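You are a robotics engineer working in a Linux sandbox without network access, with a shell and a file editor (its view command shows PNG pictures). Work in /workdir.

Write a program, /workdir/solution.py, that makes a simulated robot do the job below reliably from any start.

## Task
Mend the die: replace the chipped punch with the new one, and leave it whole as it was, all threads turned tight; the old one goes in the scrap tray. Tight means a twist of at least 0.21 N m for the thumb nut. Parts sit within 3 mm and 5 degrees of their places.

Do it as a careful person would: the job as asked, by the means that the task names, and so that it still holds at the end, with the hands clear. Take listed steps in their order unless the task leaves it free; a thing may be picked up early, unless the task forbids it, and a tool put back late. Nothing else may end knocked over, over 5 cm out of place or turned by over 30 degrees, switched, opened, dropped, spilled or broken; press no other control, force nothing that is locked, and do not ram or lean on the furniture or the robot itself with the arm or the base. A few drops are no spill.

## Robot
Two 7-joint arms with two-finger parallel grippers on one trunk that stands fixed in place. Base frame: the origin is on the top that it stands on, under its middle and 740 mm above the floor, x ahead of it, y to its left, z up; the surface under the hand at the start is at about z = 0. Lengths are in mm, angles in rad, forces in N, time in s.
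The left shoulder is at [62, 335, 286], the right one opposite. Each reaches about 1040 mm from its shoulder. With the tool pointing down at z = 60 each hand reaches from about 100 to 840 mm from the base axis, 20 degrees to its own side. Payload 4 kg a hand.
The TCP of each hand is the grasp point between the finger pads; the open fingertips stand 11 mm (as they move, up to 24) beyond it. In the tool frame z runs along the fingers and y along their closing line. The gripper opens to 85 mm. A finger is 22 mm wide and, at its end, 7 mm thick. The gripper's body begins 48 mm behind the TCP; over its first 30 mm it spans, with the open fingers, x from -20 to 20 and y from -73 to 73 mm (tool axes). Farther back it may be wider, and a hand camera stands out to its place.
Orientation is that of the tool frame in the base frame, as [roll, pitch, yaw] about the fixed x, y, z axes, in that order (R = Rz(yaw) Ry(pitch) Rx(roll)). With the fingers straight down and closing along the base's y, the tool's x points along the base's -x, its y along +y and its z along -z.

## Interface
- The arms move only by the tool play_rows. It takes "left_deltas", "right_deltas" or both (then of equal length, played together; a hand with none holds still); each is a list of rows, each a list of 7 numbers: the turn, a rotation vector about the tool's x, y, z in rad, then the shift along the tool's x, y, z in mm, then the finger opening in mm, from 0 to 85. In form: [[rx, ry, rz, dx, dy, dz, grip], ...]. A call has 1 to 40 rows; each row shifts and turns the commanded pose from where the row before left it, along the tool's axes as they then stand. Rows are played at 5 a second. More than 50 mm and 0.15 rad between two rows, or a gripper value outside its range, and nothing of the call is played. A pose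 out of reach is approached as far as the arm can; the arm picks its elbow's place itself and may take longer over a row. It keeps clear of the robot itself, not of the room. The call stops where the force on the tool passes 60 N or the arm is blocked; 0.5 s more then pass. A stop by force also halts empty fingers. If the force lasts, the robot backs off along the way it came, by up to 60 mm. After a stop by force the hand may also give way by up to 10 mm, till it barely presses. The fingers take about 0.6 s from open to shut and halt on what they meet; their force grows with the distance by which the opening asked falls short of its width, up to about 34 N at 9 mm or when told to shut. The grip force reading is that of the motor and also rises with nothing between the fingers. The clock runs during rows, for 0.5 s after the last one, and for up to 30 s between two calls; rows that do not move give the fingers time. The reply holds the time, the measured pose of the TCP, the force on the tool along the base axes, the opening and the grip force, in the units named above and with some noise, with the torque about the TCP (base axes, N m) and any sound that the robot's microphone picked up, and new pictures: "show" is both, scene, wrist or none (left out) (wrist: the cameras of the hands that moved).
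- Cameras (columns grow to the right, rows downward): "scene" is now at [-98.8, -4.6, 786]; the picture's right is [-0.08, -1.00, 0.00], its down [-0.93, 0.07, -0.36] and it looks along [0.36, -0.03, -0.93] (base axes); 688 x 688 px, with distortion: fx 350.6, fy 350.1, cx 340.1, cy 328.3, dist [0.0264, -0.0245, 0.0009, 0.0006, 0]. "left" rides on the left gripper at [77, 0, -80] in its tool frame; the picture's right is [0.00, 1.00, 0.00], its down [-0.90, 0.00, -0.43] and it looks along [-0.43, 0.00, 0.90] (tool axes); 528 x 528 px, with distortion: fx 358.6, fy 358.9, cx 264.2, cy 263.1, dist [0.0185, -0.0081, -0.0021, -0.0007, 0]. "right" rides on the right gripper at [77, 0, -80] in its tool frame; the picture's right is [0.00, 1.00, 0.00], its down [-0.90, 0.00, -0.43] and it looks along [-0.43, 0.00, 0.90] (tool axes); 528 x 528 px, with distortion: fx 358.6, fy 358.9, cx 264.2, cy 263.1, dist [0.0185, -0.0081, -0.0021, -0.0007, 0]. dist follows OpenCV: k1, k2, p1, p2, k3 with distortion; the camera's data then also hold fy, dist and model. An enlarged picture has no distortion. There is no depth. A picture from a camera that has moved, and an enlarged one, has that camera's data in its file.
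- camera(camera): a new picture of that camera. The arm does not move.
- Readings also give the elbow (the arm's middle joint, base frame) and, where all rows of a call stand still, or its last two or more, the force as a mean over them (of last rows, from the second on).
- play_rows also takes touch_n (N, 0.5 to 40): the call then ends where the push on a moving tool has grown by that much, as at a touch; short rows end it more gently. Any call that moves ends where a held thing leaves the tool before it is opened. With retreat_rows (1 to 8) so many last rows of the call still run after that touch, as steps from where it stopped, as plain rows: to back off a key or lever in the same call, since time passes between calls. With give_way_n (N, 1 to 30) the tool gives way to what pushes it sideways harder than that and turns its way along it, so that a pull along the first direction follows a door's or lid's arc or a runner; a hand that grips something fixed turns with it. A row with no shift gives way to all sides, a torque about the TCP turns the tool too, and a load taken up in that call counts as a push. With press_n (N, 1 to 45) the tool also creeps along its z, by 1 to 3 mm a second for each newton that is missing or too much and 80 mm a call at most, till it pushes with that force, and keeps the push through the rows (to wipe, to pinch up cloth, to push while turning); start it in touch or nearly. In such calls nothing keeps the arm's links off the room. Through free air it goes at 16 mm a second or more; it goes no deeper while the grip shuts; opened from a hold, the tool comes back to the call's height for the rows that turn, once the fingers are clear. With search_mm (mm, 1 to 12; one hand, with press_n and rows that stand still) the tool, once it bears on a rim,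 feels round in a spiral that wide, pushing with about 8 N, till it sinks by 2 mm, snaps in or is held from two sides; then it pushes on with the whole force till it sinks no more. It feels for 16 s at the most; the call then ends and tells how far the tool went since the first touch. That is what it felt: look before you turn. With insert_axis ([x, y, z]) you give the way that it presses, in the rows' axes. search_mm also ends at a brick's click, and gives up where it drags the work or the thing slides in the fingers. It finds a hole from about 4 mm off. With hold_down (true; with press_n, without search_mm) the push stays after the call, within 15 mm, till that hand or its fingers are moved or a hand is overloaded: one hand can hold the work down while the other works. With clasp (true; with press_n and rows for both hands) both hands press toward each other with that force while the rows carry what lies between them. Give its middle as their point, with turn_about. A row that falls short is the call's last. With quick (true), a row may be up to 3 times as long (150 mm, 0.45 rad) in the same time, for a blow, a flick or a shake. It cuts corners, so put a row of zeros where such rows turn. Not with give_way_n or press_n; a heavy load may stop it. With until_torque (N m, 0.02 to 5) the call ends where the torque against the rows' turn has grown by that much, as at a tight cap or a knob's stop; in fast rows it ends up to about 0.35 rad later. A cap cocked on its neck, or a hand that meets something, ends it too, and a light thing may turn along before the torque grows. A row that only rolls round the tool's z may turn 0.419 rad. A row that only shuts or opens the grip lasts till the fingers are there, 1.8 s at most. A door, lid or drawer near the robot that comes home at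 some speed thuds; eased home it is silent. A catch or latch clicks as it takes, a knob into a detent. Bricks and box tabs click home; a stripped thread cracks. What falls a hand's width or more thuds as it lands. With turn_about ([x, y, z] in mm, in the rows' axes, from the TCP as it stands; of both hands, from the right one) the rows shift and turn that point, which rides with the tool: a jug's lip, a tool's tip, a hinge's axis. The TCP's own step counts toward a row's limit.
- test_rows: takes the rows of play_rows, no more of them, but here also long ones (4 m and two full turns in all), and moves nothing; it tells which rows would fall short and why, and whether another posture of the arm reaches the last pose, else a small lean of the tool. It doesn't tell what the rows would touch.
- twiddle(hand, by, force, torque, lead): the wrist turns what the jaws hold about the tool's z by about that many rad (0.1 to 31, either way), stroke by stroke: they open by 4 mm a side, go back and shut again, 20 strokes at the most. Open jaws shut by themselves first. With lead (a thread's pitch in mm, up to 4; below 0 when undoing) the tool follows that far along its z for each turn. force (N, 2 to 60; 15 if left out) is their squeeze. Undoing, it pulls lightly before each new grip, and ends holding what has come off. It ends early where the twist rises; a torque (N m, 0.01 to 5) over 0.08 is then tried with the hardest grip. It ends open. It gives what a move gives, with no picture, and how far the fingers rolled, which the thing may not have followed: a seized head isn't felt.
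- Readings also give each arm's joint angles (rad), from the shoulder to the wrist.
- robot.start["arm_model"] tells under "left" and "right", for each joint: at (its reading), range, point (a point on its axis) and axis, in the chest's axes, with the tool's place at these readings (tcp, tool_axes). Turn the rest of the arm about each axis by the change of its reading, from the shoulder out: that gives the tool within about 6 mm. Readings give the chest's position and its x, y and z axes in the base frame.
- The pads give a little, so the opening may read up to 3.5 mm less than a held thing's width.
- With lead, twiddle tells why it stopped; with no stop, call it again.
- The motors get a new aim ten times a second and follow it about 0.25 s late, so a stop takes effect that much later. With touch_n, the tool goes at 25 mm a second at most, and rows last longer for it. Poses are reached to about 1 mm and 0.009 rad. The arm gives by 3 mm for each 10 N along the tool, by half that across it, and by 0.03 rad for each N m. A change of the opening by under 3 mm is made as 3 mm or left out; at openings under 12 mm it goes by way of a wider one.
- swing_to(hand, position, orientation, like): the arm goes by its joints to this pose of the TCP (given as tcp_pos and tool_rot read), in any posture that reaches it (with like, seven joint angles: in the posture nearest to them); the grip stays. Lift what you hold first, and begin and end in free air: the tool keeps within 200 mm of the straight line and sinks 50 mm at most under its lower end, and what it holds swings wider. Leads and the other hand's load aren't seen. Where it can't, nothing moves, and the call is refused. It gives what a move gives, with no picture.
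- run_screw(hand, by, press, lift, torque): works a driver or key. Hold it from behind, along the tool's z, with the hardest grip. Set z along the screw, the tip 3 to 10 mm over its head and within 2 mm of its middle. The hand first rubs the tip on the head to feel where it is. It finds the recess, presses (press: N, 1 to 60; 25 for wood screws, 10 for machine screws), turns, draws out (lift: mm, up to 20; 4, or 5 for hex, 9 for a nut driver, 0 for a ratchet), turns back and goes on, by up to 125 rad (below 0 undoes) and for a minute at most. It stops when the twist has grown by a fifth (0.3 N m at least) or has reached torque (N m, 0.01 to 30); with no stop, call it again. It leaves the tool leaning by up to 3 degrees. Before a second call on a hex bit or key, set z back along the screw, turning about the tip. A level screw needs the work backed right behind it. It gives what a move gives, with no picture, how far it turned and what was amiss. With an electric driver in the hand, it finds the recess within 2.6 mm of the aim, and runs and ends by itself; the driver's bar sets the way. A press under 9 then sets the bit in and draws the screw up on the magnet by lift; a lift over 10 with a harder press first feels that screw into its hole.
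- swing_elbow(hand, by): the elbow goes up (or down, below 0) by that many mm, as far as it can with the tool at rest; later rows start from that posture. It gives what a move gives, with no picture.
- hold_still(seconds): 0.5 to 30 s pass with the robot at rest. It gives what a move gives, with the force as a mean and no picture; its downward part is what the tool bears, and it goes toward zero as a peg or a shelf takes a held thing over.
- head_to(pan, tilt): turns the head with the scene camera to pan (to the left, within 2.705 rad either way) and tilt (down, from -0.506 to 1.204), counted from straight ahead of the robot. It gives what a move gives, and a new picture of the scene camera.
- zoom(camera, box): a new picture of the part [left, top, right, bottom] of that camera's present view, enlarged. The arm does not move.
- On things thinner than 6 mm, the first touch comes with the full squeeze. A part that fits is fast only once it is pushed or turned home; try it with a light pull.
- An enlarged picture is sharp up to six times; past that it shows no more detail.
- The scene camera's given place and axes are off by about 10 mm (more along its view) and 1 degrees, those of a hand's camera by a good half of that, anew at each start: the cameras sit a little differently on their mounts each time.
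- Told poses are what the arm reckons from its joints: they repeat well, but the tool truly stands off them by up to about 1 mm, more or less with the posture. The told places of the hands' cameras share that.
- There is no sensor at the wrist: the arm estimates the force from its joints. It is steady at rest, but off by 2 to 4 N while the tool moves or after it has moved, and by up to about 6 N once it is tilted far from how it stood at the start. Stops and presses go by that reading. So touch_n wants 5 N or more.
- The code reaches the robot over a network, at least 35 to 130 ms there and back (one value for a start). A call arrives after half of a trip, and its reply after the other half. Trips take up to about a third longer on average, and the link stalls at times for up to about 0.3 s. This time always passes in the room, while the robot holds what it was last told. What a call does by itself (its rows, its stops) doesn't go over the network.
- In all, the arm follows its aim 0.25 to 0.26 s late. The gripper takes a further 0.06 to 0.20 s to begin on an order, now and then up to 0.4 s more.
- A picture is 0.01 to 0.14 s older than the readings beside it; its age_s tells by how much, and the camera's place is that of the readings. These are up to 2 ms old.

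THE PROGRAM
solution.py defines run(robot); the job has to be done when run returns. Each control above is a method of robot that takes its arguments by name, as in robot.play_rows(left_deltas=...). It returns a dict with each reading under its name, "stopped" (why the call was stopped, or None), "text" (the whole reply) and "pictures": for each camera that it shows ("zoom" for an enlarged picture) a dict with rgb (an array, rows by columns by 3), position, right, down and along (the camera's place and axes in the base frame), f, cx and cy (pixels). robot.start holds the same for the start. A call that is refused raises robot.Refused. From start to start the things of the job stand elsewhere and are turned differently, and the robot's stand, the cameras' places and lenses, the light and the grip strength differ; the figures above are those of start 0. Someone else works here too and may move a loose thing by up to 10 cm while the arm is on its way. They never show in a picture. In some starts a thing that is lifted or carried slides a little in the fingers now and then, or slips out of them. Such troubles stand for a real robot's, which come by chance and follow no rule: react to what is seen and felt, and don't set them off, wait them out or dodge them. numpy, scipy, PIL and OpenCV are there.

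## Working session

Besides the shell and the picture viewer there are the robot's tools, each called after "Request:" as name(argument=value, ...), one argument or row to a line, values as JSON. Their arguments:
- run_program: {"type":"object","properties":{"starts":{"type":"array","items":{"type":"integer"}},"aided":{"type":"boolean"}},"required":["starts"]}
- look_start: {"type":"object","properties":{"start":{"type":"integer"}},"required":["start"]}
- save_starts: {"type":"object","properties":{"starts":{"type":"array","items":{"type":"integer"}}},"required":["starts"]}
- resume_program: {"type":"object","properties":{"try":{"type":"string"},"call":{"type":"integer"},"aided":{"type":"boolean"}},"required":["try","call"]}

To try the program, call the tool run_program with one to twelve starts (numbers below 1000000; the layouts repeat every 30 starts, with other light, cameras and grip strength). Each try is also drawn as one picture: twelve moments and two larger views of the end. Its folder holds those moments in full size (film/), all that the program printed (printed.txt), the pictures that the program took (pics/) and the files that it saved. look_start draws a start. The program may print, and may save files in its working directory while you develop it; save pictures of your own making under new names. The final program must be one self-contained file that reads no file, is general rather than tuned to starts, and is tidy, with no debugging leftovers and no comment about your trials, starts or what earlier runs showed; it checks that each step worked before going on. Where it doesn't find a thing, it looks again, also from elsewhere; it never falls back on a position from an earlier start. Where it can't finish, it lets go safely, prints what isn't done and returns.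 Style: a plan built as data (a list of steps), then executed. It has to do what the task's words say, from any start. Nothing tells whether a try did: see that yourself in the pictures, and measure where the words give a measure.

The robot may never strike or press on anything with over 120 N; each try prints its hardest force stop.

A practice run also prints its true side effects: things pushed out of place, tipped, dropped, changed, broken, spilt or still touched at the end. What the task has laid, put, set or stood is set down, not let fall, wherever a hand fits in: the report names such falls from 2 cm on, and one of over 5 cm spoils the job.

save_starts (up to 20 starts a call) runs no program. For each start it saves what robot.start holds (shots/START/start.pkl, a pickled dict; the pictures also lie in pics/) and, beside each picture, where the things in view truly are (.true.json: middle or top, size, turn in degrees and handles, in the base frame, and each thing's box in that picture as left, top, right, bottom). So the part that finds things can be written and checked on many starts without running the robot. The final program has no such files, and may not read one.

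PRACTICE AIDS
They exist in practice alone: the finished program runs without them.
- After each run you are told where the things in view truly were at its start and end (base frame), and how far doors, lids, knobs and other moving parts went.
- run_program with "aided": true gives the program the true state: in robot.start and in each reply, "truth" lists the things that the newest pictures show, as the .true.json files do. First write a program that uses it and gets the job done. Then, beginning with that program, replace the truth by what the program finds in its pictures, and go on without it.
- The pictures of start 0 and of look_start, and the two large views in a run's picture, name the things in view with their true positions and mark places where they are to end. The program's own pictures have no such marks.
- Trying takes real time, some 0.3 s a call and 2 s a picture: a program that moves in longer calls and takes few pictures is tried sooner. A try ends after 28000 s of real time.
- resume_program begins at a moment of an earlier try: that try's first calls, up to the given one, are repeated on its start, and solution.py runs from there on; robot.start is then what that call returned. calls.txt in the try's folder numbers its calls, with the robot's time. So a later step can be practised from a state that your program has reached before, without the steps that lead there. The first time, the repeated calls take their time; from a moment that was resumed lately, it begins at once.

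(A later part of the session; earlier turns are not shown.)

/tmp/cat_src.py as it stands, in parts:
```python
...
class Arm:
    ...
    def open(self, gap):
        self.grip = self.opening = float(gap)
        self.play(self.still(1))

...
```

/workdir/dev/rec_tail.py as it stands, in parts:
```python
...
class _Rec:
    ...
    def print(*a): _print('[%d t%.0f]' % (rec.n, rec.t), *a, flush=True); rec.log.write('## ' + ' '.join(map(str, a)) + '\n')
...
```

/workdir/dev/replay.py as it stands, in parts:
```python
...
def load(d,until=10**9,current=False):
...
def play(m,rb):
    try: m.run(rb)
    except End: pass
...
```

```bash
cd /workdir; cat src/c_bench.py src/e_shop.py
```

```text
# --------------------------------------------------------------------------------------- bench

CELL = 5
FLOOR_PLAN = grid(*(np.arange(low, high, CELL) for low, high in ROOM), [0.]).reshape(
    (ROOM[0][1] - ROOM[0][0]) // CELL, -1, 3)
MATCH = .55         # the least agreement at which a thing counts as seen


class Bench:
    """What is known of the bench and of the things on it."""

    def __init__(self, columns):
        self.die, self.tray, self.rack = Thing('die', DIE), Thing('scrap tray', TRAY), Thing('rack', RACK)
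        self.leaflet = Thing('leaflet', LEAFLET, postures=(LEAFLET_STANDING,))
        self.nuts = [Part(name, NUT, (x, 0, NUT_HOME + THREAD), 14, (UPRIGHT, NUT_ON_RIM))
                     for name, x in (('first nut', -POST_X), ('second nut', POST_X))]
        self.plates = [Part('shank plate', SHANK_PLATE, (0, 0, 88), 33),
                       Part('backing plate', BACKING_PLATE, (0, 0, 70), 51)]
        self.old_punch, self.new_punch = (Part(name, solids, (0, 0, 40), 36, (UPRIGHT, PUNCH_LYING))
                                          for name, solids in (('chipped punch', OLD_PUNCH), ('new punch', NEW_PUNCH)))
        for part in self.nuts + self.plates + [self.old_punch]:
            part.carrier, part.local, part.found = self.die, raised(part.seat, -THREAD * (part in self.nuts)), True
        self.things = [self.die, self.leaflet, self.tray, self.rack,
                       *self.nuts, *self.plates, self.old_punch, self.new_punch]
        self.fixtures = [Thing('mast', MAST, np.eye(4), doubt=3), Thing('pole', POLE, POLE_FOOT, doubt=5),
                         *(Thing('column', COLUMN, pose(foot), doubt=3) for foot in columns)]
        self.top, self.walls = None, []
        self.free = np.zeros(FLOOR_PLAN.shape[:2], bool)

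    def __getitem__(self, name):
        return next(thing for thing in self.things if thing.name == name)

    def besides(self, *things):
        """Every known thing but these."""
        return [thing for thing in self.things + self.fixtures if thing.known and thing not in things]

    def group(self, thing):
        """A thing and the parts by which it is also recognised."""
        return [thing] + [part for part in self.nuts + self.plates if part.carrier is thing]

    def trace(self, view):
        """Find the outline of the mat on which the robot stands, and any wall along its long sides."""
        colours, green = view.rgb[view.lookup(FLOOR_PLAN)[0]] + 1, view.shows(FLOOR_PLAN, 'mat')
        near = green & (np.abs(norm(FLOOR_PLAN, axis=-1) - 100) < 25) & (FLOOR_PLAN[..., 0] > 0)
        if not near.any():
            raise Mishap('the mat is not to be seen')
        usual = np.median(colours[near], axis=0)
        alike = green & (norm(unit(colours) - unit(usual), axis=-1) < .16) & (colours[..., 1] > .5 * usual[1])
        _, labels = cv2.connectedComponents(cv2.morphologyEx(alike.astype(np.uint8), cv2.MORPH_OPEN, np.ones((3, 3))))
        mat = np.isin(labels, labels[near]) & (labels > 0)
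        middle, sides, angle = cv2.minAreaRect(FLOOR_PLAN[mat][:, :2].astype(np.float32))
        frame = pose((*middle, 0)) @ spun(np.radians(angle + 90 * (sides[0] < sides[1])))
        self.top, self.walls = Thing('mat', (Solid(max(sides), min(sides), -400, 400),), frame), []
        for angle in (-np.pi / 2, np.pi / 2):
            edge = frame @ spun(angle) @ pose((min(sides) / 2 + 25, 0, 0))
            points = placed(edge, grid([0], np.linspace(-.5, .5, 30) * max(sides), [20, 60, 120, 180, 240]))
            points = points[view.sees(points, self.fixtures)]
            faced = (edge[:3, 3] - view.eye) @ edge[:3, 0] > 60
            if faced and view.shows(points, 'steel').sum() > max(10, .4 * len(points)):
                self.walls.append(Thing('wall', (Solid(600, 3000, -500, 2000, x=300),), edge, doubt=15))
        self.free[:] = False

    def note_free(self, view):
        """Enter in the floor plan where the view shows bare mat and where it shows something else."""
        cells = FLOOR_PLAN.reshape(-1, 3)
        seen = (view.sees(cells, self.besides()) & (self.top.distance(cells) < 0)).reshape(self.free.shape)
        well_seen = cv2.erode(seen.astype(np.uint8), np.ones((5, 5))) > 0
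        self.free = self.free & ~well_seen | seen & view.shows(FLOOR_PLAN, 'mat')

    def seated(self, thing):
        """Whether it is a part that is thought to be in its place on the die."""
        if not (isinstance(thing, Part) and thing.upright and self.die.known):
            return False
        return (np.abs((thing.pose - self.die.pose @ thing.seat)[:3, 3]) < (4, 4, 12)).all()

    def match(self, thing, view, span):
        """Fit a thing to the view near where it is thought to be, and tell how well it agrees."""
        group, twist = self.group(thing), 0 if thing.round else min(.3, span / thing.extent)
        spans, leeway = [span, span, 0, 0, 0, twist], [3, 3, 0, 0, 0, twist]
        if self.seated(thing):
            thing.pose, spans, leeway = self.die.pose @ thing.seat, np.zeros(6), [1.5, 1.5, .9, 0, 0, .02]
            if thing in self.nuts:
                spans, leeway = [0, 0, 11, 0, 0, 0], [1, 1, 3, 0, 0, 0]
        return fit(view, group, self.besides(*group), spans, leeway)

    def confirm(self, thing, view):
        """Whether the view shows the thing about where it is thought to be; if so, update its pose."""
        before = thing.local
        if self.match(thing, view, 6 + max(view.doubt, thing.doubt)) < MATCH:
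            thing.local = before
            return False
        thing.doubt = view.doubt
        return True

    def solitude(self, thing, view):
        """The share of bare mat in what the view shows of the bench close round a thing."""
        cells = FLOOR_PLAN[np.abs(thing.distance(FLOOR_PLAN) - 18) < 8]
        cells = cells[view.sees(cells, self.besides(thing) + [thing])]
        return view.shows(cells, 'mat').mean() if len(cells) > 10 else 1

    @staticmethod
    def clashes(thing, others):
        """Whether the thing would have to cut into another to be there."""
        points = placed(thing.pose, thing.balls()[:, :3]) if isinstance(thing, Part) else thing.centre[None]
        return any(other.distance(points).min() < -4 for other in others)

    def candidates(self, thing, view):
        """The poses in which the view may show the thing, each as (score, pose)."""
        before, found = thing.pose, []
        group = self.group(thing)
        others = self.besides(*group)
        guesses = [guess for posture in thing.postures for guess in sightings(view, group, others, posture, self.top)]
        if isinstance(thing, Part) and self.die.known:
            guesses.append(self.die.pose @ thing.seat)
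        for guess in guesses:
            thing.pose = guess
            score = self.match(thing, view, 6 + thing.breadth / 20)
            score *= min(1, .4 + exposure(view, thing, others)) * min(1, .3 + self.solitude(thing, view))
            flipped = thing.upright and abs(wrapped(heading(thing.pose) - heading(before))) > np.pi / 2
            least = MATCH / 2 if thing is self.leaflet else MATCH       # its edges merge with the wall
            if score > least and (self.seated(thing) or not self.clashes(thing, others)):
                found.append((score, thing.pose @ spun(np.pi * flipped)))
        thing.pose = before
        return found

    def enter(self, thing, where, doubt):
        """Note that the thing has been seen there, and what it rests on."""
        thing.carrier, thing.local, thing.doubt, thing.found = None, where, doubt, True
        in_tray = (np.abs(placed(inv(self.tray.pose), thing.centre[None])[0, :2]) < (60, 45)).all()
        if self.seated(thing):
            thing.hand_over(self.die)
        elif isinstance(thing, Part) and self.tray.known and in_tray:
            thing.hand_over(self.tray)

    def spot(self, thing, view):
        """Whether the view shows the thing anywhere; if so, update its pose."""
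        found = self.candidates(thing, view)
        if found:
            self.enter(thing, max(found, key=lambda each: each[0])[1], view.doubt)
        return bool(found)

    def refresh(self, view):
        """Update whatever stands on the bench by itself and lies well within the view."""
        for thing in self.things:
            if thing.known and thing.carrier is None and thing is not self.leaflet:
                group = self.group(thing)
                others = self.besides(*group)
                if exposure(view, thing, others) > .6 and not self.confirm(thing, view):
                    if colouring(view, group, others, 'mat') > .2:
                        self.spot(thing, view)
        self.note_free(view)

    def room(self, part, poses):
        """For each pose, the width of the bare strip of mat that would be left round the part."""
        spans = CELL * cv2.distanceTransform(cv2.medianBlur(self.free.astype(np.uint8), 3), cv2.DIST_L2, 5)
        ends = np.linspace(-1, 1, 5) * (part.body.length / 2 - 14) if part.body.width else np.zeros(1)
        points = placed(poses, np.outer(ends, EAST) + 10 * UP)
        cells = np.clip(np.rint((points - FLOOR_PLAN[0, 0])[..., :2] / CELL).astype(int), 0, np.array(spans.shape) - 1)
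        others = [thing.distance(points) - thing.doubt for thing in self.besides(part)
                  if isinstance(thing.carrier, (Thing, type(None)))]
        return np.min([spans[cells[..., 0], cells[..., 1]], *others], axis=0).min(-1) - part.breadth / 2

    def spots(self, part, spacing=4):
        """Upright poses on bare mat where the part may be set down, the handiest first."""
        cells = FLOOR_PLAN[::spacing, ::spacing][self.free[::spacing, ::spacing]]
        poses = (pose(cells)[:, None] @ spun(HEADINGS[::2] + heading(self.top.pose))).reshape(-1, 4, 4)
        room, places = self.room(part, poses), poses[:, :3, 3]
        cost = norm(places - self.die.centre, axis=-1) + 8 * np.maximum(30 - room, 0)
        if self.new_punch.carrier is None and part is not self.new_punch:
            cost += 4 * np.maximum(90 + part.body.length / 2 - norm(places - self.new_punch.centre, axis=-1), 0)
        return ranked(poses, np.where(room > 12, cost, np.inf))[:3600]


# ------------------------------------------------------------------------------------- looking

SAFE = 145          # at this height a fingertip or a part's foot clears all but the leaflet


def hovers(ends, level):
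    """The poses over these from which a hand comes down: safely high or, for want of room, a little behind."""
    return raised(ends, SAFE - level), raised(ends, min(SAFE - level, 60)) @ pose(-30 * UP)


class Shop:
    """The robot at its bench: how it gets about, looks, and finds things."""

    def __init__(self, robot):
        self.link = Link(robot)
        self.arms = [Arm(self.link, name) for name in ('right', 'left')]    # the one at work comes first
        self.head = None
        self.bench = Bench([arm.chain.points[0] * (1, 1, 0) for arm in self.arms])

    # Getting about

    def other(self, arm):
        return self.arms[self.arms[0] is arm]

    def obstacles(self, arm, *ignored):
        """What is in the arm's way even when the other one rests."""
        loads = [each.load for each in self.arms]
        return self.bench.besides(*ignored, *loads) + self.bench.walls + [self.other(arm).upper_arm]

    def around(self, arm, *ignored):
        """What is in the arm's way just now."""
        return self.obstacles(arm, *ignored) + self.other(arm).shape()

    def travel(self, arm, goals):
        arm.travel(goals, self.around(arm), goals)

    def get_over(self, arm, ends, level):
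        """Bring the hand over one of these poses, at which a part's foot is at this level; tell which."""
        above, behind = hovers(ends, level)
        try:
            return arm.travel(above, self.around(arm), ends)
        except NoWay:
            return arm.travel(behind, self.around(arm), ends)

    def rest(self, arm):
        """Take the arm up, and as far out to its own side as there is room."""
        if not arm.resting:
            outward, radii = grid(np.radians(np.arange(-70, 91, 10)), [260, 330]).T
            goals = arm.chain.aloft(outward * np.sign(arm.chain.shoulder[1]), radii[:, None])
            costs = arm.rate(goals, arm.carried(), self.around(arm)) - 30 * outward - radii / 20
            self.travel(arm, ranked(goals, costs))
            arm.resting = True

    def rest_both(self):
        for arm in self.arms:
            self.rest(arm)

    def engage(self, arm):
        """Make this arm the one at work."""
        self.arms.sort(key=lambda each: each is not arm)
        self.rest(self.arms[1])
        if not arm.camera.calibrated:
            self.calibrate(arm)

    # Looking

    def view(self, camera, point=None, radius=None):
        """What the camera sees: everything, or a ball round a point."""
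        box = [0, 0, camera.size, camera.size] if point is None else camera.box(point, radius)
        picture = self.link.call('zoom', camera=camera.name, box=box)['pictures']['zoom']
        return View(picture, camera, np.vstack([arm.balls() for arm in self.arms]))

    def lookouts(self, arm, point, offset=(-10, 0, 165), wanted=None, ignored=()):
        """Poses of the tool that have the point in sight and at this offset, with their costs."""
        headings, leans = grid(HEADINGS, np.radians([0, 20, -20, 40, -40])).T
        goals = pose(point, pointing(headings, leans)) @ pose(np.negative(offset))
        costs = arm.rate(goals, arm.carried(), self.obstacles(arm)) + 80 * np.abs(leans)
        if wanted is not None:
            costs += 60 * np.abs(wrapped(headings - wanted))
        return goals, np.where(arm.blind(goals, point, self.obstacles(arm, *ignored)), np.inf, costs)

    def look_at(self, point, ignored=()):
        """Bring the camera of one hand over the point, and tell which arm it is."""
        options = [(arm, *self.lookouts(arm, point, ignored=ignored)) for arm in self.arms]
        options.sort(key=lambda option: option[2].min() + 100 * (option[0] is not self.arms[0]))
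        for arm, goals, costs in options:
            if np.isfinite(costs).any():
                self.engage(arm)
                try:
                    self.travel(arm, ranked(goals, costs))
                    return arm
                except NoWay:
                    continue
        raise NoWay('neither hand can look there')

    def calibrate(self, arm):
        """Find how the hand's camera truly sits, from four views of the die."""
        bench, die, views, places = self.bench, self.bench.die, [], []
        outward = bearing(die.centre - arm.chain.shoulder) - np.pi / 2
        arm.open(85)
        for swing, offset in ((-2.3, (-10, 40, 170)), (-.8, (-10, -50, 110)), (.8, (-10, 50, 170)), (2.3, (-10, -40, 110))):
            self.travel(arm, ranked(*self.lookouts(arm, die.centre + 80 * UP, offset, outward + swing, bench.things)))
            views.append(self.view(arm.camera))
            if bench.match(die, views[-1], 30) < MATCH / 2 and not bench.spot(die, views[-1]):
                die.lose()
                raise Mishap('the die is not where it was')
            places.append(die.pose[:2, 3])
        rows = np.vstack([np.hstack([np.eye(2), -view.pose[:2, :3]]) for view in views])
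        shifts = np.linalg.lstsq(rows, np.ravel(np.subtract(places, places[-1])), rcond=.1)[0]
        die.pose = pose((*shifts[:2], 0)) @ die.pose
        for view in views:
            view.pose, view.doubt = view.pose @ pose(shifts[2:]), 1
        group = bench.group(die)
        settle(views, group, bench.besides(*group), pose(die.centre), [5, 5, 0, 0, 0, .05],
               (4, 3, 3, 2, 2, *FINE), camera_leeway=[5, 5, 5, .012, .012, .012])
        if min(agreement(view, group, bench.besides(*group)) for view in views) < MATCH:
            raise Mishap(f'the views from the {arm.name} hand do not agree')
        arm.camera.adopt(views[0], doubt=1)
        for view in views:
            bench.refresh(view)
        die.doubt = 1

    def overlook(self, view):
        """Take from a view of the head's camera the bench and the large things on it."""
        bench = self.bench
        bench.trace(view)
        for thing in (bench.die, bench.leaflet, bench.tray, bench.rack):
            if not thing.known or thing.doubt >= view.doubt:
                bench.spot(thing, view)
        bench.note_free(view)

    def survey(self):
        """Take the arms out of the picture and look over the whole bench."""
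        self.rest_both()
        self.overlook(self.view(self.head))

    def look_round(self):
        """Get a first idea of the bench."""
        self.head = Camera('scene', self.link.call('head_to', pan=0, tilt=1.2)['pictures']['scene'], doubt=25)
        self.overlook(self.view(self.head))
        self.survey()

    def take_stock(self):
        """Measure the die from nearby, and set the head's picture of the bench right by it."""
        die = self.bench.die
        self.find(die)
        self.engage(min(self.arms, key=lambda arm: abs(norm((die.centre - arm.chain.shoulder)[:2]) - 440)))
        self.rest_both()
        view, measured = self.view(self.head, die.centre, die.extent + 30), die.pose
        if self.bench.confirm(die, view):
            view.pose = pose((measured - die.pose)[:3, 3]) @ view.pose
            self.head.adopt(view, doubt=10)
            die.pose, die.doubt = measured, 1
        self.overlook(self.view(self.head))

    def locate(self, arm, thing):
        """Measure a thing with the hand's camera.  One that has been moved calls for a new plan."""
        before, doubt = thing.pose, thing.doubt
        view = self.view(arm.camera, thing.centre, thing.extent + 12 + doubt)
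        if not self.bench.confirm(thing, view):
            if not self.bench.spot(thing, self.view(arm.camera)):
                thing.lose()
                raise Mishap(f'the {thing.name} is not where it was')
        if norm((thing.pose - before)[:3, 3]) > 12 + doubt or norm((thing.pose - before)[:3, 2]) > .5:
            raise Mishap(f'the {thing.name} has moved')
        return view

    def inspect(self, thing):
        """Go and measure a thing, and what stands near it."""
        arm = self.look_at(thing.centre + 15 * UP, self.bench.group(thing))
        self.locate(arm, thing)
        self.bench.refresh(self.view(arm.camera))

    def searches(self, thing):
        """Sets of views in which to look for a thing: from the head, then from the hands all over the bench."""
        top, last = self.bench.top, thing.centre if thing.doubt else self.bench.die.centre
        if thing.doubt:
            yield from self.sweep([last])
        self.rest_both()
        yield [self.view(self.head, point, 260) for point in tiling(top, 300)]
        points = tiling(top, 200)
        distances = norm((points - last)[:, :2], axis=-1)
        yield from self.sweep(ranked(points, np.where(distances < 500, distances, np.inf)))

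    def sweep(self, points):
        for point in points:
            try:
                arm = self.look_at(point * (1, 1, 0) + 40 * UP, self.bench.things)
            except NoWay:
                continue
            view = self.view(arm.camera)
            self.bench.refresh(view)
            yield [view]

    def verify(self, thing):
        """Whether a close look shows the thing where it is thought to be, or leads to it; if not, forget it."""
        for _ in range(3):
            try:
                self.inspect(thing)
                return True
            except Mishap:
                if not thing.known:
                    break
        thing.lose()
        return False

    def find(self, thing):
        """Make sure that it is known where the thing is."""
        tried = []
        for views in self.searches(thing) if not thing.known else ():
            found = [(*each, view.doubt) for view in views for each in self.bench.candidates(thing, view)]
            for _, where, doubt in sorted(found, key=lambda each: -each[0]):
                if all(np.abs((where - other)[:3, 2:] * (30, 1)).max() > doubt + 5 for other in tried):
                    tried.append(where)
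                    self.bench.enter(thing, where, doubt)
                    if self.verify(thing):
                        return
        if not thing.known:
            raise Mishap(f'the {thing.name} is nowhere to be seen')


def tiling(top, spacing):
    """Points that are spread evenly over the bench, about this far apart."""
    sides = top.body.length, top.body.width
    counts = [int(np.ceil(side / spacing)) for side in sides]
    return placed(top.pose, grid(*(side * ((np.arange(count) + .5) / count - .5) for side, count in zip(sides, counts)), [0]))
```

```bash
cd /workdir; cat dev/replay.py dev/rdbg.py; cat runs/017_start52/log.txt | tail -4 | cut -c1-200; cat runs/017_start52/printed.txt; ls -la runs/017_start46 runs/017_start52
```

```text
"""usage: exec(open('dev/replay.py').read()); G,rb=load('runs/012_start1'); patch G; rb.play(until)"""
import sys,pickle,glob,os,re,time,numpy as np,cv2,copy
np.set_printoptions(precision=2,suppress=True,linewidth=200)
class Refused(Exception): pass
class End(BaseException): pass
def records(d):
    R=[]; f=open(d+'/rec.pkl','rb')
    while True:
        try: R.append(pickle.load(f))
        except EOFError: break
    files=sorted(glob.glob(d+'/pics/*.png'),key=lambda p:(int(os.path.basename(p).split('_')[0]),p)); i=0
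    for name,k,r in R:
        if isinstance(r,dict):
            for c in sorted(r['pictures']):
                assert files[i].endswith(c+'.png'),(files[i],c); r['pictures'][c]['file']=files[i]; i+=1
    return R
def loaded(r):
    r=dict(r); P={}
    for c,p in r['pictures'].items():
        rgb=np.ascontiguousarray(cv2.imread(p['file'])[...,::-1]); assert int(rgb.sum())==p['rgb'][1]; P[c]={**p,'rgb':rgb}
    r['pictures']=P; return r
class Replay:
    Refused=Refused
    def __init__(s,d,until=10**9):
        s.R=records(d); s.n=0; s.start=loaded(s.R[0][2]); s.until=until; s.truth={}; s.diverged=None
    def __getattr__(s,name):
        def call(**k):
            if s.n>=s.until or s.n+1>=len(s.R): raise End()
            nm,kk,r=s.R[s.n+1]
            if nm!=name: print('DIVERGED at',s.n+1,nm,name); raise End()
            s.n+=1
            if isinstance(r,str): raise Refused(r)
            s.truth=r.get('truth',s.truth); return loaded(r)
        return call
def load(d,until=10**9,current=False):
    src=''.join(open(f).read() for f in sorted(glob.glob('/workdir/src/[a-z]_*.py'))) if current else open(d+'/solution.py').read().split('# ---- DEV RECORDER')[0]
    import types; m=types.ModuleType('sol'); sys.modules['sol']=m; open('/tmp/replay_src.py','w').write(src); exec(compile(src,'/tmp/replay_src.py','exec'),m.__dict__)
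    rb=Replay(d,until); m.print=lambda *a:print('[%d]'%rb.n,*a)
    v=open('/workdir/dev/vlib.py').read(); exec('import pickle,json\n'+v[v.index('def undist'):],m.__dict__)
    J=m.Job.__init__
    def init(s,r): J(s,r); rb.__dict__['job']=s
    m.Job.__init__=init
    return m,rb
def play(m,rb):
    try: m.run(rb)
    except End: pass
def wrap(obj,name,after):
    f=getattr(obj,name)
    def g(*a,**k):
        r=f(*a,**k); after(r,*a,**k); return r
    setattr(obj,name,g)
"""exec; state(run, call) -> m (module), job at the first mishap at or after that call"""
exec(open('/workdir/dev/replay.py').read())
class Halt(BaseException): pass
def state(d,call,current=False):
    m,rb=load('/workdir/runs/'+d,current=current); box={}
    def pr(*a):
        if rb.n>=call: box['exc']=sys.exc_info(); print('halt',rb.n,*a); raise Halt
    m.print=pr
    try: play(m,rb)
    except Halt: pass
    del m.print
    src=open('/workdir/dev/dbg.py').read(); exec(src[src.index('def plan_map'):src.index('def until')]+src[src.index('def why'):src.index("if __name__=='__main__'")],m.__dict__)
    fr={}; tb=box['exc'][2] if box.get('exc') else None
    while tb: fr[tb.tb_frame.f_code.co_name]=tb.tb_frame.f_locals; tb=tb.tb_next
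    return m,rb.job,rb,fr
def at(d,call,current=False):
    """state just before this call would be made"""
    m,rb=load('/workdir/runs/'+d,until=call-1,current=current); m.print=lambda *a:None; fr={}
    try: m.run(rb)
    except End:
        tb=sys.exc_info()[2]
        while tb: fr[tb.tb_frame.f_code.co_name]=tb.tb_frame.f_locals; tb=tb.tb_next
    del m.print
    src=open('/workdir/dev/dbg.py').read(); exec(src[src.index('def plan_map'):src.index('def until')]+src[src.index('def why'):src.index("if __name__=='__main__'")],m.__dict__)
    return m,rb.job,rb,fr
7 t20.3 R25 swing_to [swing<travel<travel<rest] l [396.2, 30.2, 403.0] rot [-3.13, 0.0, -1.93] F [1.0, -0.9, -0.2] tz 0.0 gap 85.1 gf 0.2  
8 t24.4 R27 swing_to [swing<travel<travel<rest] l [316.3, 121.5, 385.7] rot [-3.14, 0.0, -0.7] F [0.7, -0.3, -1.4] tz -0.05 gap 85.1 gf 0.0  
9 t24.4 R28 test_rows [accepts<travel<travel<rest] every row is in reach  
10 t24.4 R28 zoom [view<survey<look_round] scene [0, 0, 688, 688]  
[0 t0] look round
runs/017_start46:
total 920
drwxr-xr-x  4 agent agent   4096 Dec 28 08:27 .
drwxr-xr-x 49 agent agent   4096 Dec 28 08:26 ..
-rw-r--r--  1 agent agent    172 Jan  1  1970 calls.txt
drwxr-xr-x  2 agent agent   4096 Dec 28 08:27 film
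-rw-r--r--  1 agent agent 788926 Jan  1  1970 film.png
-rw-r--r--  1 agent agent   1032 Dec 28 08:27 log.txt
drwxr-xr-x  2 agent agent   4096 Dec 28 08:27 pics
-rw-r--r--  1 agent agent     18 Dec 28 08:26 printed.txt
-rw-r--r--  1 agent agent  31758 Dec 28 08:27 rec.pkl
-rw-r--r--  1 agent agent  89006 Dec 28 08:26 solution.py

runs/017_start52:
total 928
drwxr-xr-x  4 agent agent   4096 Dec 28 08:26 .
drwxr-xr-x 49 agent agent   4096 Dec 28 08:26 ..
-rw-r--r--  1 agent agent    171 Jan  1  1970 calls.txt
drwxr-xr-x  2 agent agent   4096 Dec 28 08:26 film
-rw-r--r--  1 agent agent 797004 Jan  1  1970 film.png
-rw-r--r--  1 agent agent   1035 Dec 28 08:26 log.txt
drwxr-xr-x  2 agent agent   4096 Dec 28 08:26 pics
-rw-r--r--  1 agent agent     18 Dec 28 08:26 printed.txt
-rw-r--r--  1 agent agent  31863 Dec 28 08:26 rec.pkl
-rw-r--r--  1 agent agent  89006 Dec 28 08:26 solution.py
```

```bash
cd /workdir; export OMP_NUM_THREADS=1 OPENBLAS_NUM_THREADS=1; cat > /tmp/t46.py <<'E'
exec(open('/workdir/dev/replay.py').read())
import resource,tracemalloc
m,rb=load('/workdir/runs/'+sys.argv[1],until=int(sys.argv[2]))
f=m.sightings
def g(view,things,*a,**k):
    tracemalloc.reset_peak(); t=time.time(); r=f(view,things,*a,**k); print(rb.n,things[0].name,'peak MB',tracemalloc.get_traced_memory()[1]>>20,'t %.1f'%(time.time()-t)); return r
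m.sightings=g
tracemalloc.start()
play(m,rb); print('end',rb.n,resource.getrusage(resource.RUSAGE_SELF).ru_maxrss>>10)
E
python3 /tmp/t46.py 017_start46 100; python3 /tmp/t46.py 017_start52 100; dmesg 2>/dev/null | tail -5; cat /sys/fs/cgroup/memory.events 2>/dev/null
```

```text
[0] look round
2 die peak MB 191 t 0.5
2 leaflet peak MB 275 t 0.5
2 scrap tray peak MB 24 t 0.1
2 rack peak MB 1043 t 2.6
10 die peak MB 214 t 0.5
10 leaflet peak MB 296 t 0.6
10 scrap tray peak MB 24 t 0.1
10 rack peak MB 1340 t 3.0
[10] take stock of the bench
end 10 1438
[0] look round
2 die peak MB 200 t 0.5
2 leaflet peak MB 186 t 0.4
2 scrap tray peak MB 23 t 0.1
2 rack peak MB 1117 t 2.4
10 die peak MB 227 t 0.5
10 leaflet peak MB 206 t 0.4
10 scrap tray peak MB 23 t 0.1
10 rack peak MB 1481 t 2.9
[10] take stock of the bench
end 10 1616
```

```bash
cd /workdir; cat src/d_arm.py
```

```text
# ---------------------------------------------------------------------------------------- arms

ELBOW_UP = np.array([0, .4, 0, 1.6, 0, 1.1, 0])     # a posture with the tool down and the elbow over the arm
LEVELS = (0, 170, 210, 270, 340, 420)               # the heights at which a hand may cross the bench
HOP = np.array([.8, .8, .8, .8, .8, .8, 1.6])       # the most that each joint turns in one swing
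MARGINS = np.array([.1, .03, .1, .03, .1, .03, .15])  # what each joint keeps from its ends
TRIAL = .28                                         # the roll over which a twist is felt


def hand_balls(gap):
    """Balls (x, y, z, radius) in the tool frame that cover the gripper, its camera and the wrist."""
    tip, half, balls = fingertip(gap), gap / 2, []
    for side in (-1, 1):
        balls += [(x, side * (half + 4), tip - back, 4.5) for x in (-7, 0, 7) for back in (4.5, 12, 20)]
        balls += [(x, side * (half + out), tip - back, radius) for x in (-5, 5)
                  for out, back, radius in ((8, 29, 8.5), (15, 39, 10))]
        balls += [(0, side * (half + 19), tip - 53, 16), (0, side * (half / 2 + 36), -50, 18),
                  (0, side * 47, -72, 23), (0, side * (half / 2 + 10), -44, 15), (-36, side * 7, -104, 21)]
    balls += [(58, y, -149, 21) for y in (-29, 0, 29)]
    balls += [(0, 0, -70, 23), (80, 0, -91, 23), (50, 0, -118, 20), (0, 0, -112, 42)]
    return np.array(balls + [(0, 0, z, 47) for z in (-150, -190, -230, -270)])


def hand_on(part):
    """The balls of a hand that shuts on the part or lets go of it."""
    return np.vstack([hand_balls(part.opening), hand_balls(part.breadth)])


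def hand_rising(part):
    """The balls of an upright hand on the part, and of the room that it needs to leave upward."""
    return np.vstack([hand_on(part), hand_on(part) - (0, 0, 50, 0)])


def balls_at(frame, balls):
    centres = placed(frame, balls[:, :3])
    return np.concatenate([centres, np.broadcast_to(balls[:, 3:], centres.shape[:-1] + (1,))], -1)


class Chain:
    """The joints of one arm.  Every method takes many postures at once."""

    def __init__(self, model, chest):
        self.rest_angles, self.limits = np.array(model['at']), np.array(model['range'])
        self.points, self.axes = np.add(model['point'], chest), unit(np.array(model['axis']))
        self.tool = pose(np.add(model['tcp'], chest), turn(turn_of(np.array(model['tool_axes']).T)))
        self.cross = np.cross(np.eye(3), self.axes[:, None])
        self.shoulder = self.points[1]

    def forward(self, angles):
        """The tool's pose, and a point on each joint's axis with the direction of that axis."""
        change = (angles - self.rest_angles)[..., None, None]
        turns = np.eye(3) + np.sin(change) * self.cross + (1 - np.cos(change)) * (self.cross @ self.cross)
        axes, shift, points, directions = np.eye(3), np.zeros(angles.shape[:-1] + (3,)), [], []
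        for joint, (point, axis) in enumerate(zip(self.points, self.axes)):
            points.append(axes @ point + shift)
            axes = axes @ turns[..., joint, :, :]
            directions.append(axes @ axis)
            shift = points[-1] - axes @ point
        return pose(shift, axes) @ self.tool, np.stack(points, -2), np.stack(directions, -2)

    def toward(self, angles, goals):
        """One least-motion step of the joints toward the goals, and how far off the tool was."""
        tool, points, axes = self.forward(angles)
        twist = turn_of(goals[..., :3, :3] @ np.swapaxes(tool[..., :3, :3], -1, -2))
        error = np.concatenate([(goals - tool)[..., :3, 3] / 1000, twist], -1)
        rates = np.concatenate([np.cross(axes, tool[..., None, :3, 3] - points) / 1000, axes], -1)
        step = rates @ np.linalg.solve(np.swapaxes(rates, -1, -2) @ rates + 1e-5 * np.eye(6), error[..., None])
        step = step[..., 0] / np.maximum(1, np.abs(step).max((-1, -2))[..., None] / .4)
        return angles + step, norm(error, axis=-1)

    def reach(self, angles, goals, steps):
        """The postures near these that come nearest to the goals, and whether they get there."""
        for _ in range(steps):
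            angles, error = self.toward(angles, goals)
        return angles, error < .004

    def solve(self, goals):
        """The postures with the elbow up that come nearest to the goals, and whether they get there."""
        tool, points, axes = self.forward(ELBOW_UP)
        wrists = goals[..., :3, 3] - norm(points[5] - tool[:3, 3]) * goals[..., :3, 2]
        swing = wrapped(bearing(wrists - points[1]) - bearing(points[5] - points[1]))
        angles = np.zeros(swing.shape + (7,)) + ELBOW_UP
        angles[..., 0] += swing * np.sign(axes[0, 2])
        angles[..., 6] += (heading(goals) - heading(tool) - swing) * np.sign(axes[6, 2])
        angles, reached = self.reach(angles, goals, 12)
        return wrapped(angles), reached

    def trail(self, angles, path):
        """The postures in which the arm follows a path from this one, as far as it can."""
        postures = []
        for goal in path:
            angles, reached = self.reach(angles, goal, 3)
            if not reached:
                break
            postures.append(angles)
        return np.reshape(postures, (-1, 7))

    def aloft(self, bearings, radius):
        """Poses of a tool that points down, high over the bench at these bearings from the shoulder."""
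        places = self.shoulder + radius * (turn(np.outer(bearings, UP)) @ EAST) + 100 * UP
        return pose(places, pointing(bearings - np.pi / 2))

    def hops(self, first, last, radius):
        """Postures that lead from first to last in short swings: directly, or round the shoulder at this radius."""
        corners = np.array([first, last])
        if radius:
            between = self.solve(self.aloft(bearing(self.forward(corners)[1][:, 5] - self.shoulder), radius))[0]
            between[:, 6] = corners[:, 6]
            corners = np.array([first, *between, last])
        legs = [np.linspace(a, b, int(np.max(np.abs(b - a) / HOP)) + 2)[1:] for a, b in zip(corners, corners[1:])]
        return np.vstack([first, *legs])

    def balls(self, angles, carried):
        """Balls that cover the arm's links and what is given in the tool's frame."""
        tool, points, _ = self.forward(angles)
        shoulder, elbow, wrist = (points[..., joint, None, :] for joint in (1, 3, 5))
        centres = np.concatenate([shoulder + (elbow - shoulder) * np.linspace(0, 1, 9)[:, None],
                                  elbow + (wrist - elbow) * np.linspace(0, 1, 7)[1:, None]], -2)
        links = np.concatenate([centres, np.full(centres.shape[:-1] + (1,), 54.)], -1)
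        return np.concatenate([links, balls_at(tool, carried)], -2)

    def slack(self, angles):
        """How far each joint is from its ends, and the elbow and the wrist from being straight, beyond a margin."""
        spare = np.minimum(angles - self.limits[:, 0], self.limits[:, 1] - angles)
        return np.concatenate([spare - MARGINS, angles[..., [3, 5]] - .3], -1)

    def strain(self, angles, start):
        """A cost for having little slack; it is infinite with none, unless there was no more at the start."""
        slack = self.slack(angles)
        cost = 100 * np.maximum(.22 - slack[..., :7], 0).sum(-1) + 60 * np.maximum(.5 - slack[..., 7:].min(-1), 0)
        return np.where((slack > np.minimum(self.slack(start) - .05, 0)).all(-1), cost, np.inf)


def clearances(balls, obstacles):
    """For each set of balls, its distance from the bench and from each obstacle."""
    centres, radii = balls[..., 3:, :3], balls[..., 3:, 3]
    gaps = [centres[..., 2]] + [thing.distance(centres) - thing.doubt for thing in obstacles]
    return np.stack([(gap - radii).min(-1) for gap in gaps], -1)


def line(start, end, pace=30):
    """The poses that lead straight from start to end, one for each row."""
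    way, twist = (end - start)[:3, 3], turn_of(start[:3, :3].T @ end[:3, :3])
    count = int(max(norm(way) / pace, norm(twist) / .13)) + 1
    share = np.arange(1, count + 1)[:, None] / count
    return pose(start[:3, 3] + share * way, start[:3, :3] @ turn(share * twist))


class Link:
    """The robot's controls, and its newest readings."""

    def __init__(self, robot):
        self.robot, self.readings = robot, dict(robot.start)

    def call(self, control, **arguments):
        try:
            reply = getattr(self.robot, control)(**arguments)
        except self.robot.Refused as refusal:
            raise NoWay(f'{control} was refused: {refusal}') from None
        self.readings.update(reply)
        return reply


class Arm:
    """One arm with its gripper and its camera."""
    known = True

    def __init__(self, link, name):
        self.link, self.name = link, name
        self.chain = Chain(link.readings['arm_model'][name], link.readings['chest position'])
        self.camera = Camera(name, link.readings['pictures'][name], 15, self)
        self.upper_arm = Thing('upper arm', (rod(126, 345, 700),), pose(self.chain.shoulder * (1, 1, 0)))    # at rest
        self.grip = self.opening = 85.
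        self.load, self.resting = None, False

    def reading(self, what):
        return np.array(self.link.readings[f'{self.name}_{what}'], float)

    @property
    def pose(self):
        return pose(self.reading('tcp_pos'), Rotation.from_euler('xyz', self.reading('tool_rot')).as_matrix())

    @property
    def angles(self):
        return self.reading('joint angles')

    def carried(self):
        """The balls of the hand and of what it holds, in the tool's frame."""
        hand = hand_balls(self.reading('finger_gap'))
        return np.vstack([hand, balls_at(self.load.local, self.load.balls())]) if self.load else hand

    def balls(self):
        links = self.chain.balls(self.angles, np.zeros((0, 4)))
        return np.vstack([links, balls_at(self.pose, hand_balls(self.reading('finger_gap')))])

    def shape(self):
        """The arm as obstacles to the other one."""
        tool, points, _ = self.chain.forward(self.angles)
        things = [Thing('hand', (rod(220, -190, 30), rod(110, -360, -190)), tool, doubt=10)]
        for start, end in (points[[1, 3]], points[[3, 5]]):
            along = unit(end - start)
            side = unit(np.cross(along, EAST + .1 * NORTH))
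            frame = pose(start, np.column_stack([side, np.cross(along, side), along]))
            things.append(Thing('link', (rod(116, 30, norm(end - start) + 50),), frame, doubt=5))
        return things

    # Planning

    def hazard(self, postures, carried, obstacles, least=0.):
        """A cost for each posture that grows near obstacles; it is infinite within the least distance."""
        cost = self.chain.strain(postures, self.angles)
        able = np.isfinite(cost)
        gaps = clearances(self.chain.balls(postures[able], carried), obstacles)
        cost[able] += np.where((gaps > least).all(-1), (np.clip(25 - gaps, 0, 25) ** 2).sum(-1) / 25, np.inf)
        return cost

    def leeway(self, carried, obstacles):
        """The least distances to keep from here on: none, or a little less than the arm has already."""
        return np.minimum(clearances(self.chain.balls(self.angles, carried), obstacles) - 1.5, 0)

    def rate(self, goals, carried, obstacles):
        """The cost of standing at each goal; it is infinite where that cannot be."""
        postures, reached = self.chain.solve(goals)
        cost = np.full(len(goals), np.inf)
        cost[reached] = self.hazard(postures[reached], carried, obstacles) + 2 * np.abs(postures[reached, 6])
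        return cost

    def blind(self, goals, points, obstacles):
        """For each goal, whether something would stand between the hand's camera and the point."""
        eyes = (goals @ self.camera.mount)[:, :3, 3]
        return np.any([thing.hides(eyes, points) for thing in obstacles], axis=0)

    def route(self, goal, obstacles):
        """The best way to the goal: a pose to rise to, postures to swing through, a pose to descend from."""
        start, carried, chain = self.pose, self.carried(), self.chain
        least, options = self.leeway(carried, obstacles), []
        for radii in ((None,), (170, 250, 340, 450)):
            for level in sorted({max(level, min(start[2, 3], goal[2, 3])) for level in LEVELS}):
                out, over = (raised(end, max(level - end[2, 3], 0)) for end in (start, goal))
                up, down = line(start, out, 20), np.concatenate([[over], line(over, goal, 20)])
                rise, fall = chain.trail(self.angles, up), chain.trail(chain.solve(over)[0], down)
                for radius in radii if len(rise) == len(up) and len(fall) == len(down) else ():
                    hops = chain.hops(rise[-1], fall[0], radius)
                    postures = np.vstack([rise, *np.linspace(hops[:-1], hops[1:], 16, axis=1), fall])
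                    times = .01 + np.abs(np.diff(postures, axis=0)).max(-1)
                    cost = times @ (3 + self.hazard(postures[1:], carried, obstacles, least))
                    if np.isfinite(cost):
                        options.append((cost, out, hops[1:-1], over))
            if options and min(option[0] for option in options) < 40:
                break
        if not options:
            raise NoWay(f'the {self.name} arm finds no way there')
        return min(options, key=lambda option: option[0])[1:]

    def rows(self, path):
        """The rows that lead along the path; what rounding takes from one is made up in the next."""
        rows, reached = [], self.pose
        for goal in path:
            step = inv(reached) @ goal
            twist, shift = np.round(turn_of(step[:3, :3]), 3), np.round(step[:3, 3], 1)
            reached = reached @ pose(shift, turn(twist))
            rows.append([*twist.tolist(), *shift.tolist(), self.grip])
        return rows

    def accepts(self, path):
        """Whether the robot itself finds that it can follow the path."""
        chosen = np.unique(np.linspace(0, len(path) - 1, 40).round().astype(int))
        reply = self.link.call('test_rows', **{f'{self.name}_deltas': self.rows(path[chosen])})
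        return 'fall short' not in reply['text']

    def free_roll(self, way, carried, obstacles):
        """How far the tool can roll about its axis from here, this way round (1 or -1)."""
        path = self.pose @ spun(way * np.arange(1, 66) / 10)
        costs = self.hazard(self.chain.trail(self.angles, path), carried, obstacles, self.leeway(carried, obstacles))
        count = np.argmax(np.append(np.isinf(costs), True))
        while count > 0 and not self.accepts(path[:count]):
            count = max(count - 3, 0)
        return count / 10

    # Moving

    def play(self, rows, **options):
        """Play any number of rows.  Returns why they were stopped, if they were."""
        self.resting = False
        for first in range(0, len(rows), 40):
            reply = self.link.call('play_rows', **{f'{self.name}_deltas': rows[first:first + 40]}, **options)
            if reply['stopped']:
                return reply['stopped']
        return None

    def still(self, count=1):
        return [[0, 0, 0, 0, 0, 0, self.grip]] * count

    def follow(self, path):
        stopped = self.play(self.rows(path) + self.still())
        if stopped:
            raise Mishap(f'the {self.name} arm was stopped: {stopped}')

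    def move(self, goal, pace=20):
        self.follow(line(self.pose, goal, pace))

    def approach(self, goal):
        """Go straight to the goal, ready to stop at a touch."""
        if self.play(self.rows(line(self.pose, goal, 5)), touch_n=12):
            raise Mishap(f'the {self.name} hand met something')

    def align(self, goal):
        """Go to a goal nearby and trim until the arm reports itself there."""
        for _ in range(4):
            self.move(goal)
            off = inv(self.pose) @ goal
            if norm(off[:2, 3]) < .45 and abs(off[2, 3]) < .7 and norm(turn_of(off[:3, :3])) < .008:
                return

    def feel(self, height, force, pace=2.):
        """Go straight up or down by this height, slowly, unless the tool meets that force first."""
        return self.play(self.rows(line(self.pose, raised(self.pose, height), pace)), touch_n=force)

    def swing(self, goal, posture):
        self.resting = False
        reply = self.link.call('swing_to', hand=self.name, position=goal[:3, 3].tolist(), like=posture.tolist(),
                               orientation=Rotation.from_matrix(goal[:3, :3]).as_euler('xyz').tolist())
        if reply['stopped']:
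            raise Mishap(f'the {self.name} arm was stopped: {reply["stopped"]}')

    def travel(self, goals, obstacles, ends):
        """Go through free air to the first goal from which the hand can go on to its end; tell which it is."""
        for number, (goal, end) in enumerate(zip(goals[:6], ends)):
            try:
                out, hops, over = self.route(goal, obstacles)
                if out[2, 3] > self.pose[2, 3] + 2:
                    self.move(out, pace=30)
                for posture in hops:
                    self.swing(self.chain.forward(posture)[0], posture)
                self.swing(over, self.chain.solve(over)[0])
            except NoWay:
                continue
            if self.accepts(np.concatenate([line(over, goal), line(goal, end)])):
                if over[2, 3] > goal[2, 3] + 2:
                    self.move(goal, pace=30)
                return number
        raise NoWay(f'the {self.name} arm finds no way there')

    def open(self, gap):
        self.grip = self.opening = float(gap)
        self.play(self.still(1))

    def resistance(self):
        """The torque against a short roll, with the friction of the arm's own joints in it."""
        torques = []
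        for _ in range(4):
            self.roll(TRIAL / 4, pace=TRIAL / 7, rest=0)
            torques.append(self.reading('ft_torque')[2])
        return np.mean(torques[1:])

    def shut(self, part):
        self.grip = 0.
        self.play(self.still(1))
        self.play(self.still(2))
        if not self.grips(part):
            raise Mishap(f'the fingers did not close on the {part.name}')

    def grips(self, part):
        return -5 < self.reading('finger_gap') - part.breadth < 3

    def roll(self, angle, rise=0., pace=.2, rest=1, **options):
        """Roll about the tool's axis while drawing back along it."""
        count = int(abs(angle) / pace) + 1
        marks = np.round(np.linspace(0, -rise, count + 1), 1)
        rows = [[0, 0, angle / count, 0, 0, float(step), self.grip] for step in np.diff(marks).round(1)]
        return self.play(rows + self.still(rest), **options)
```

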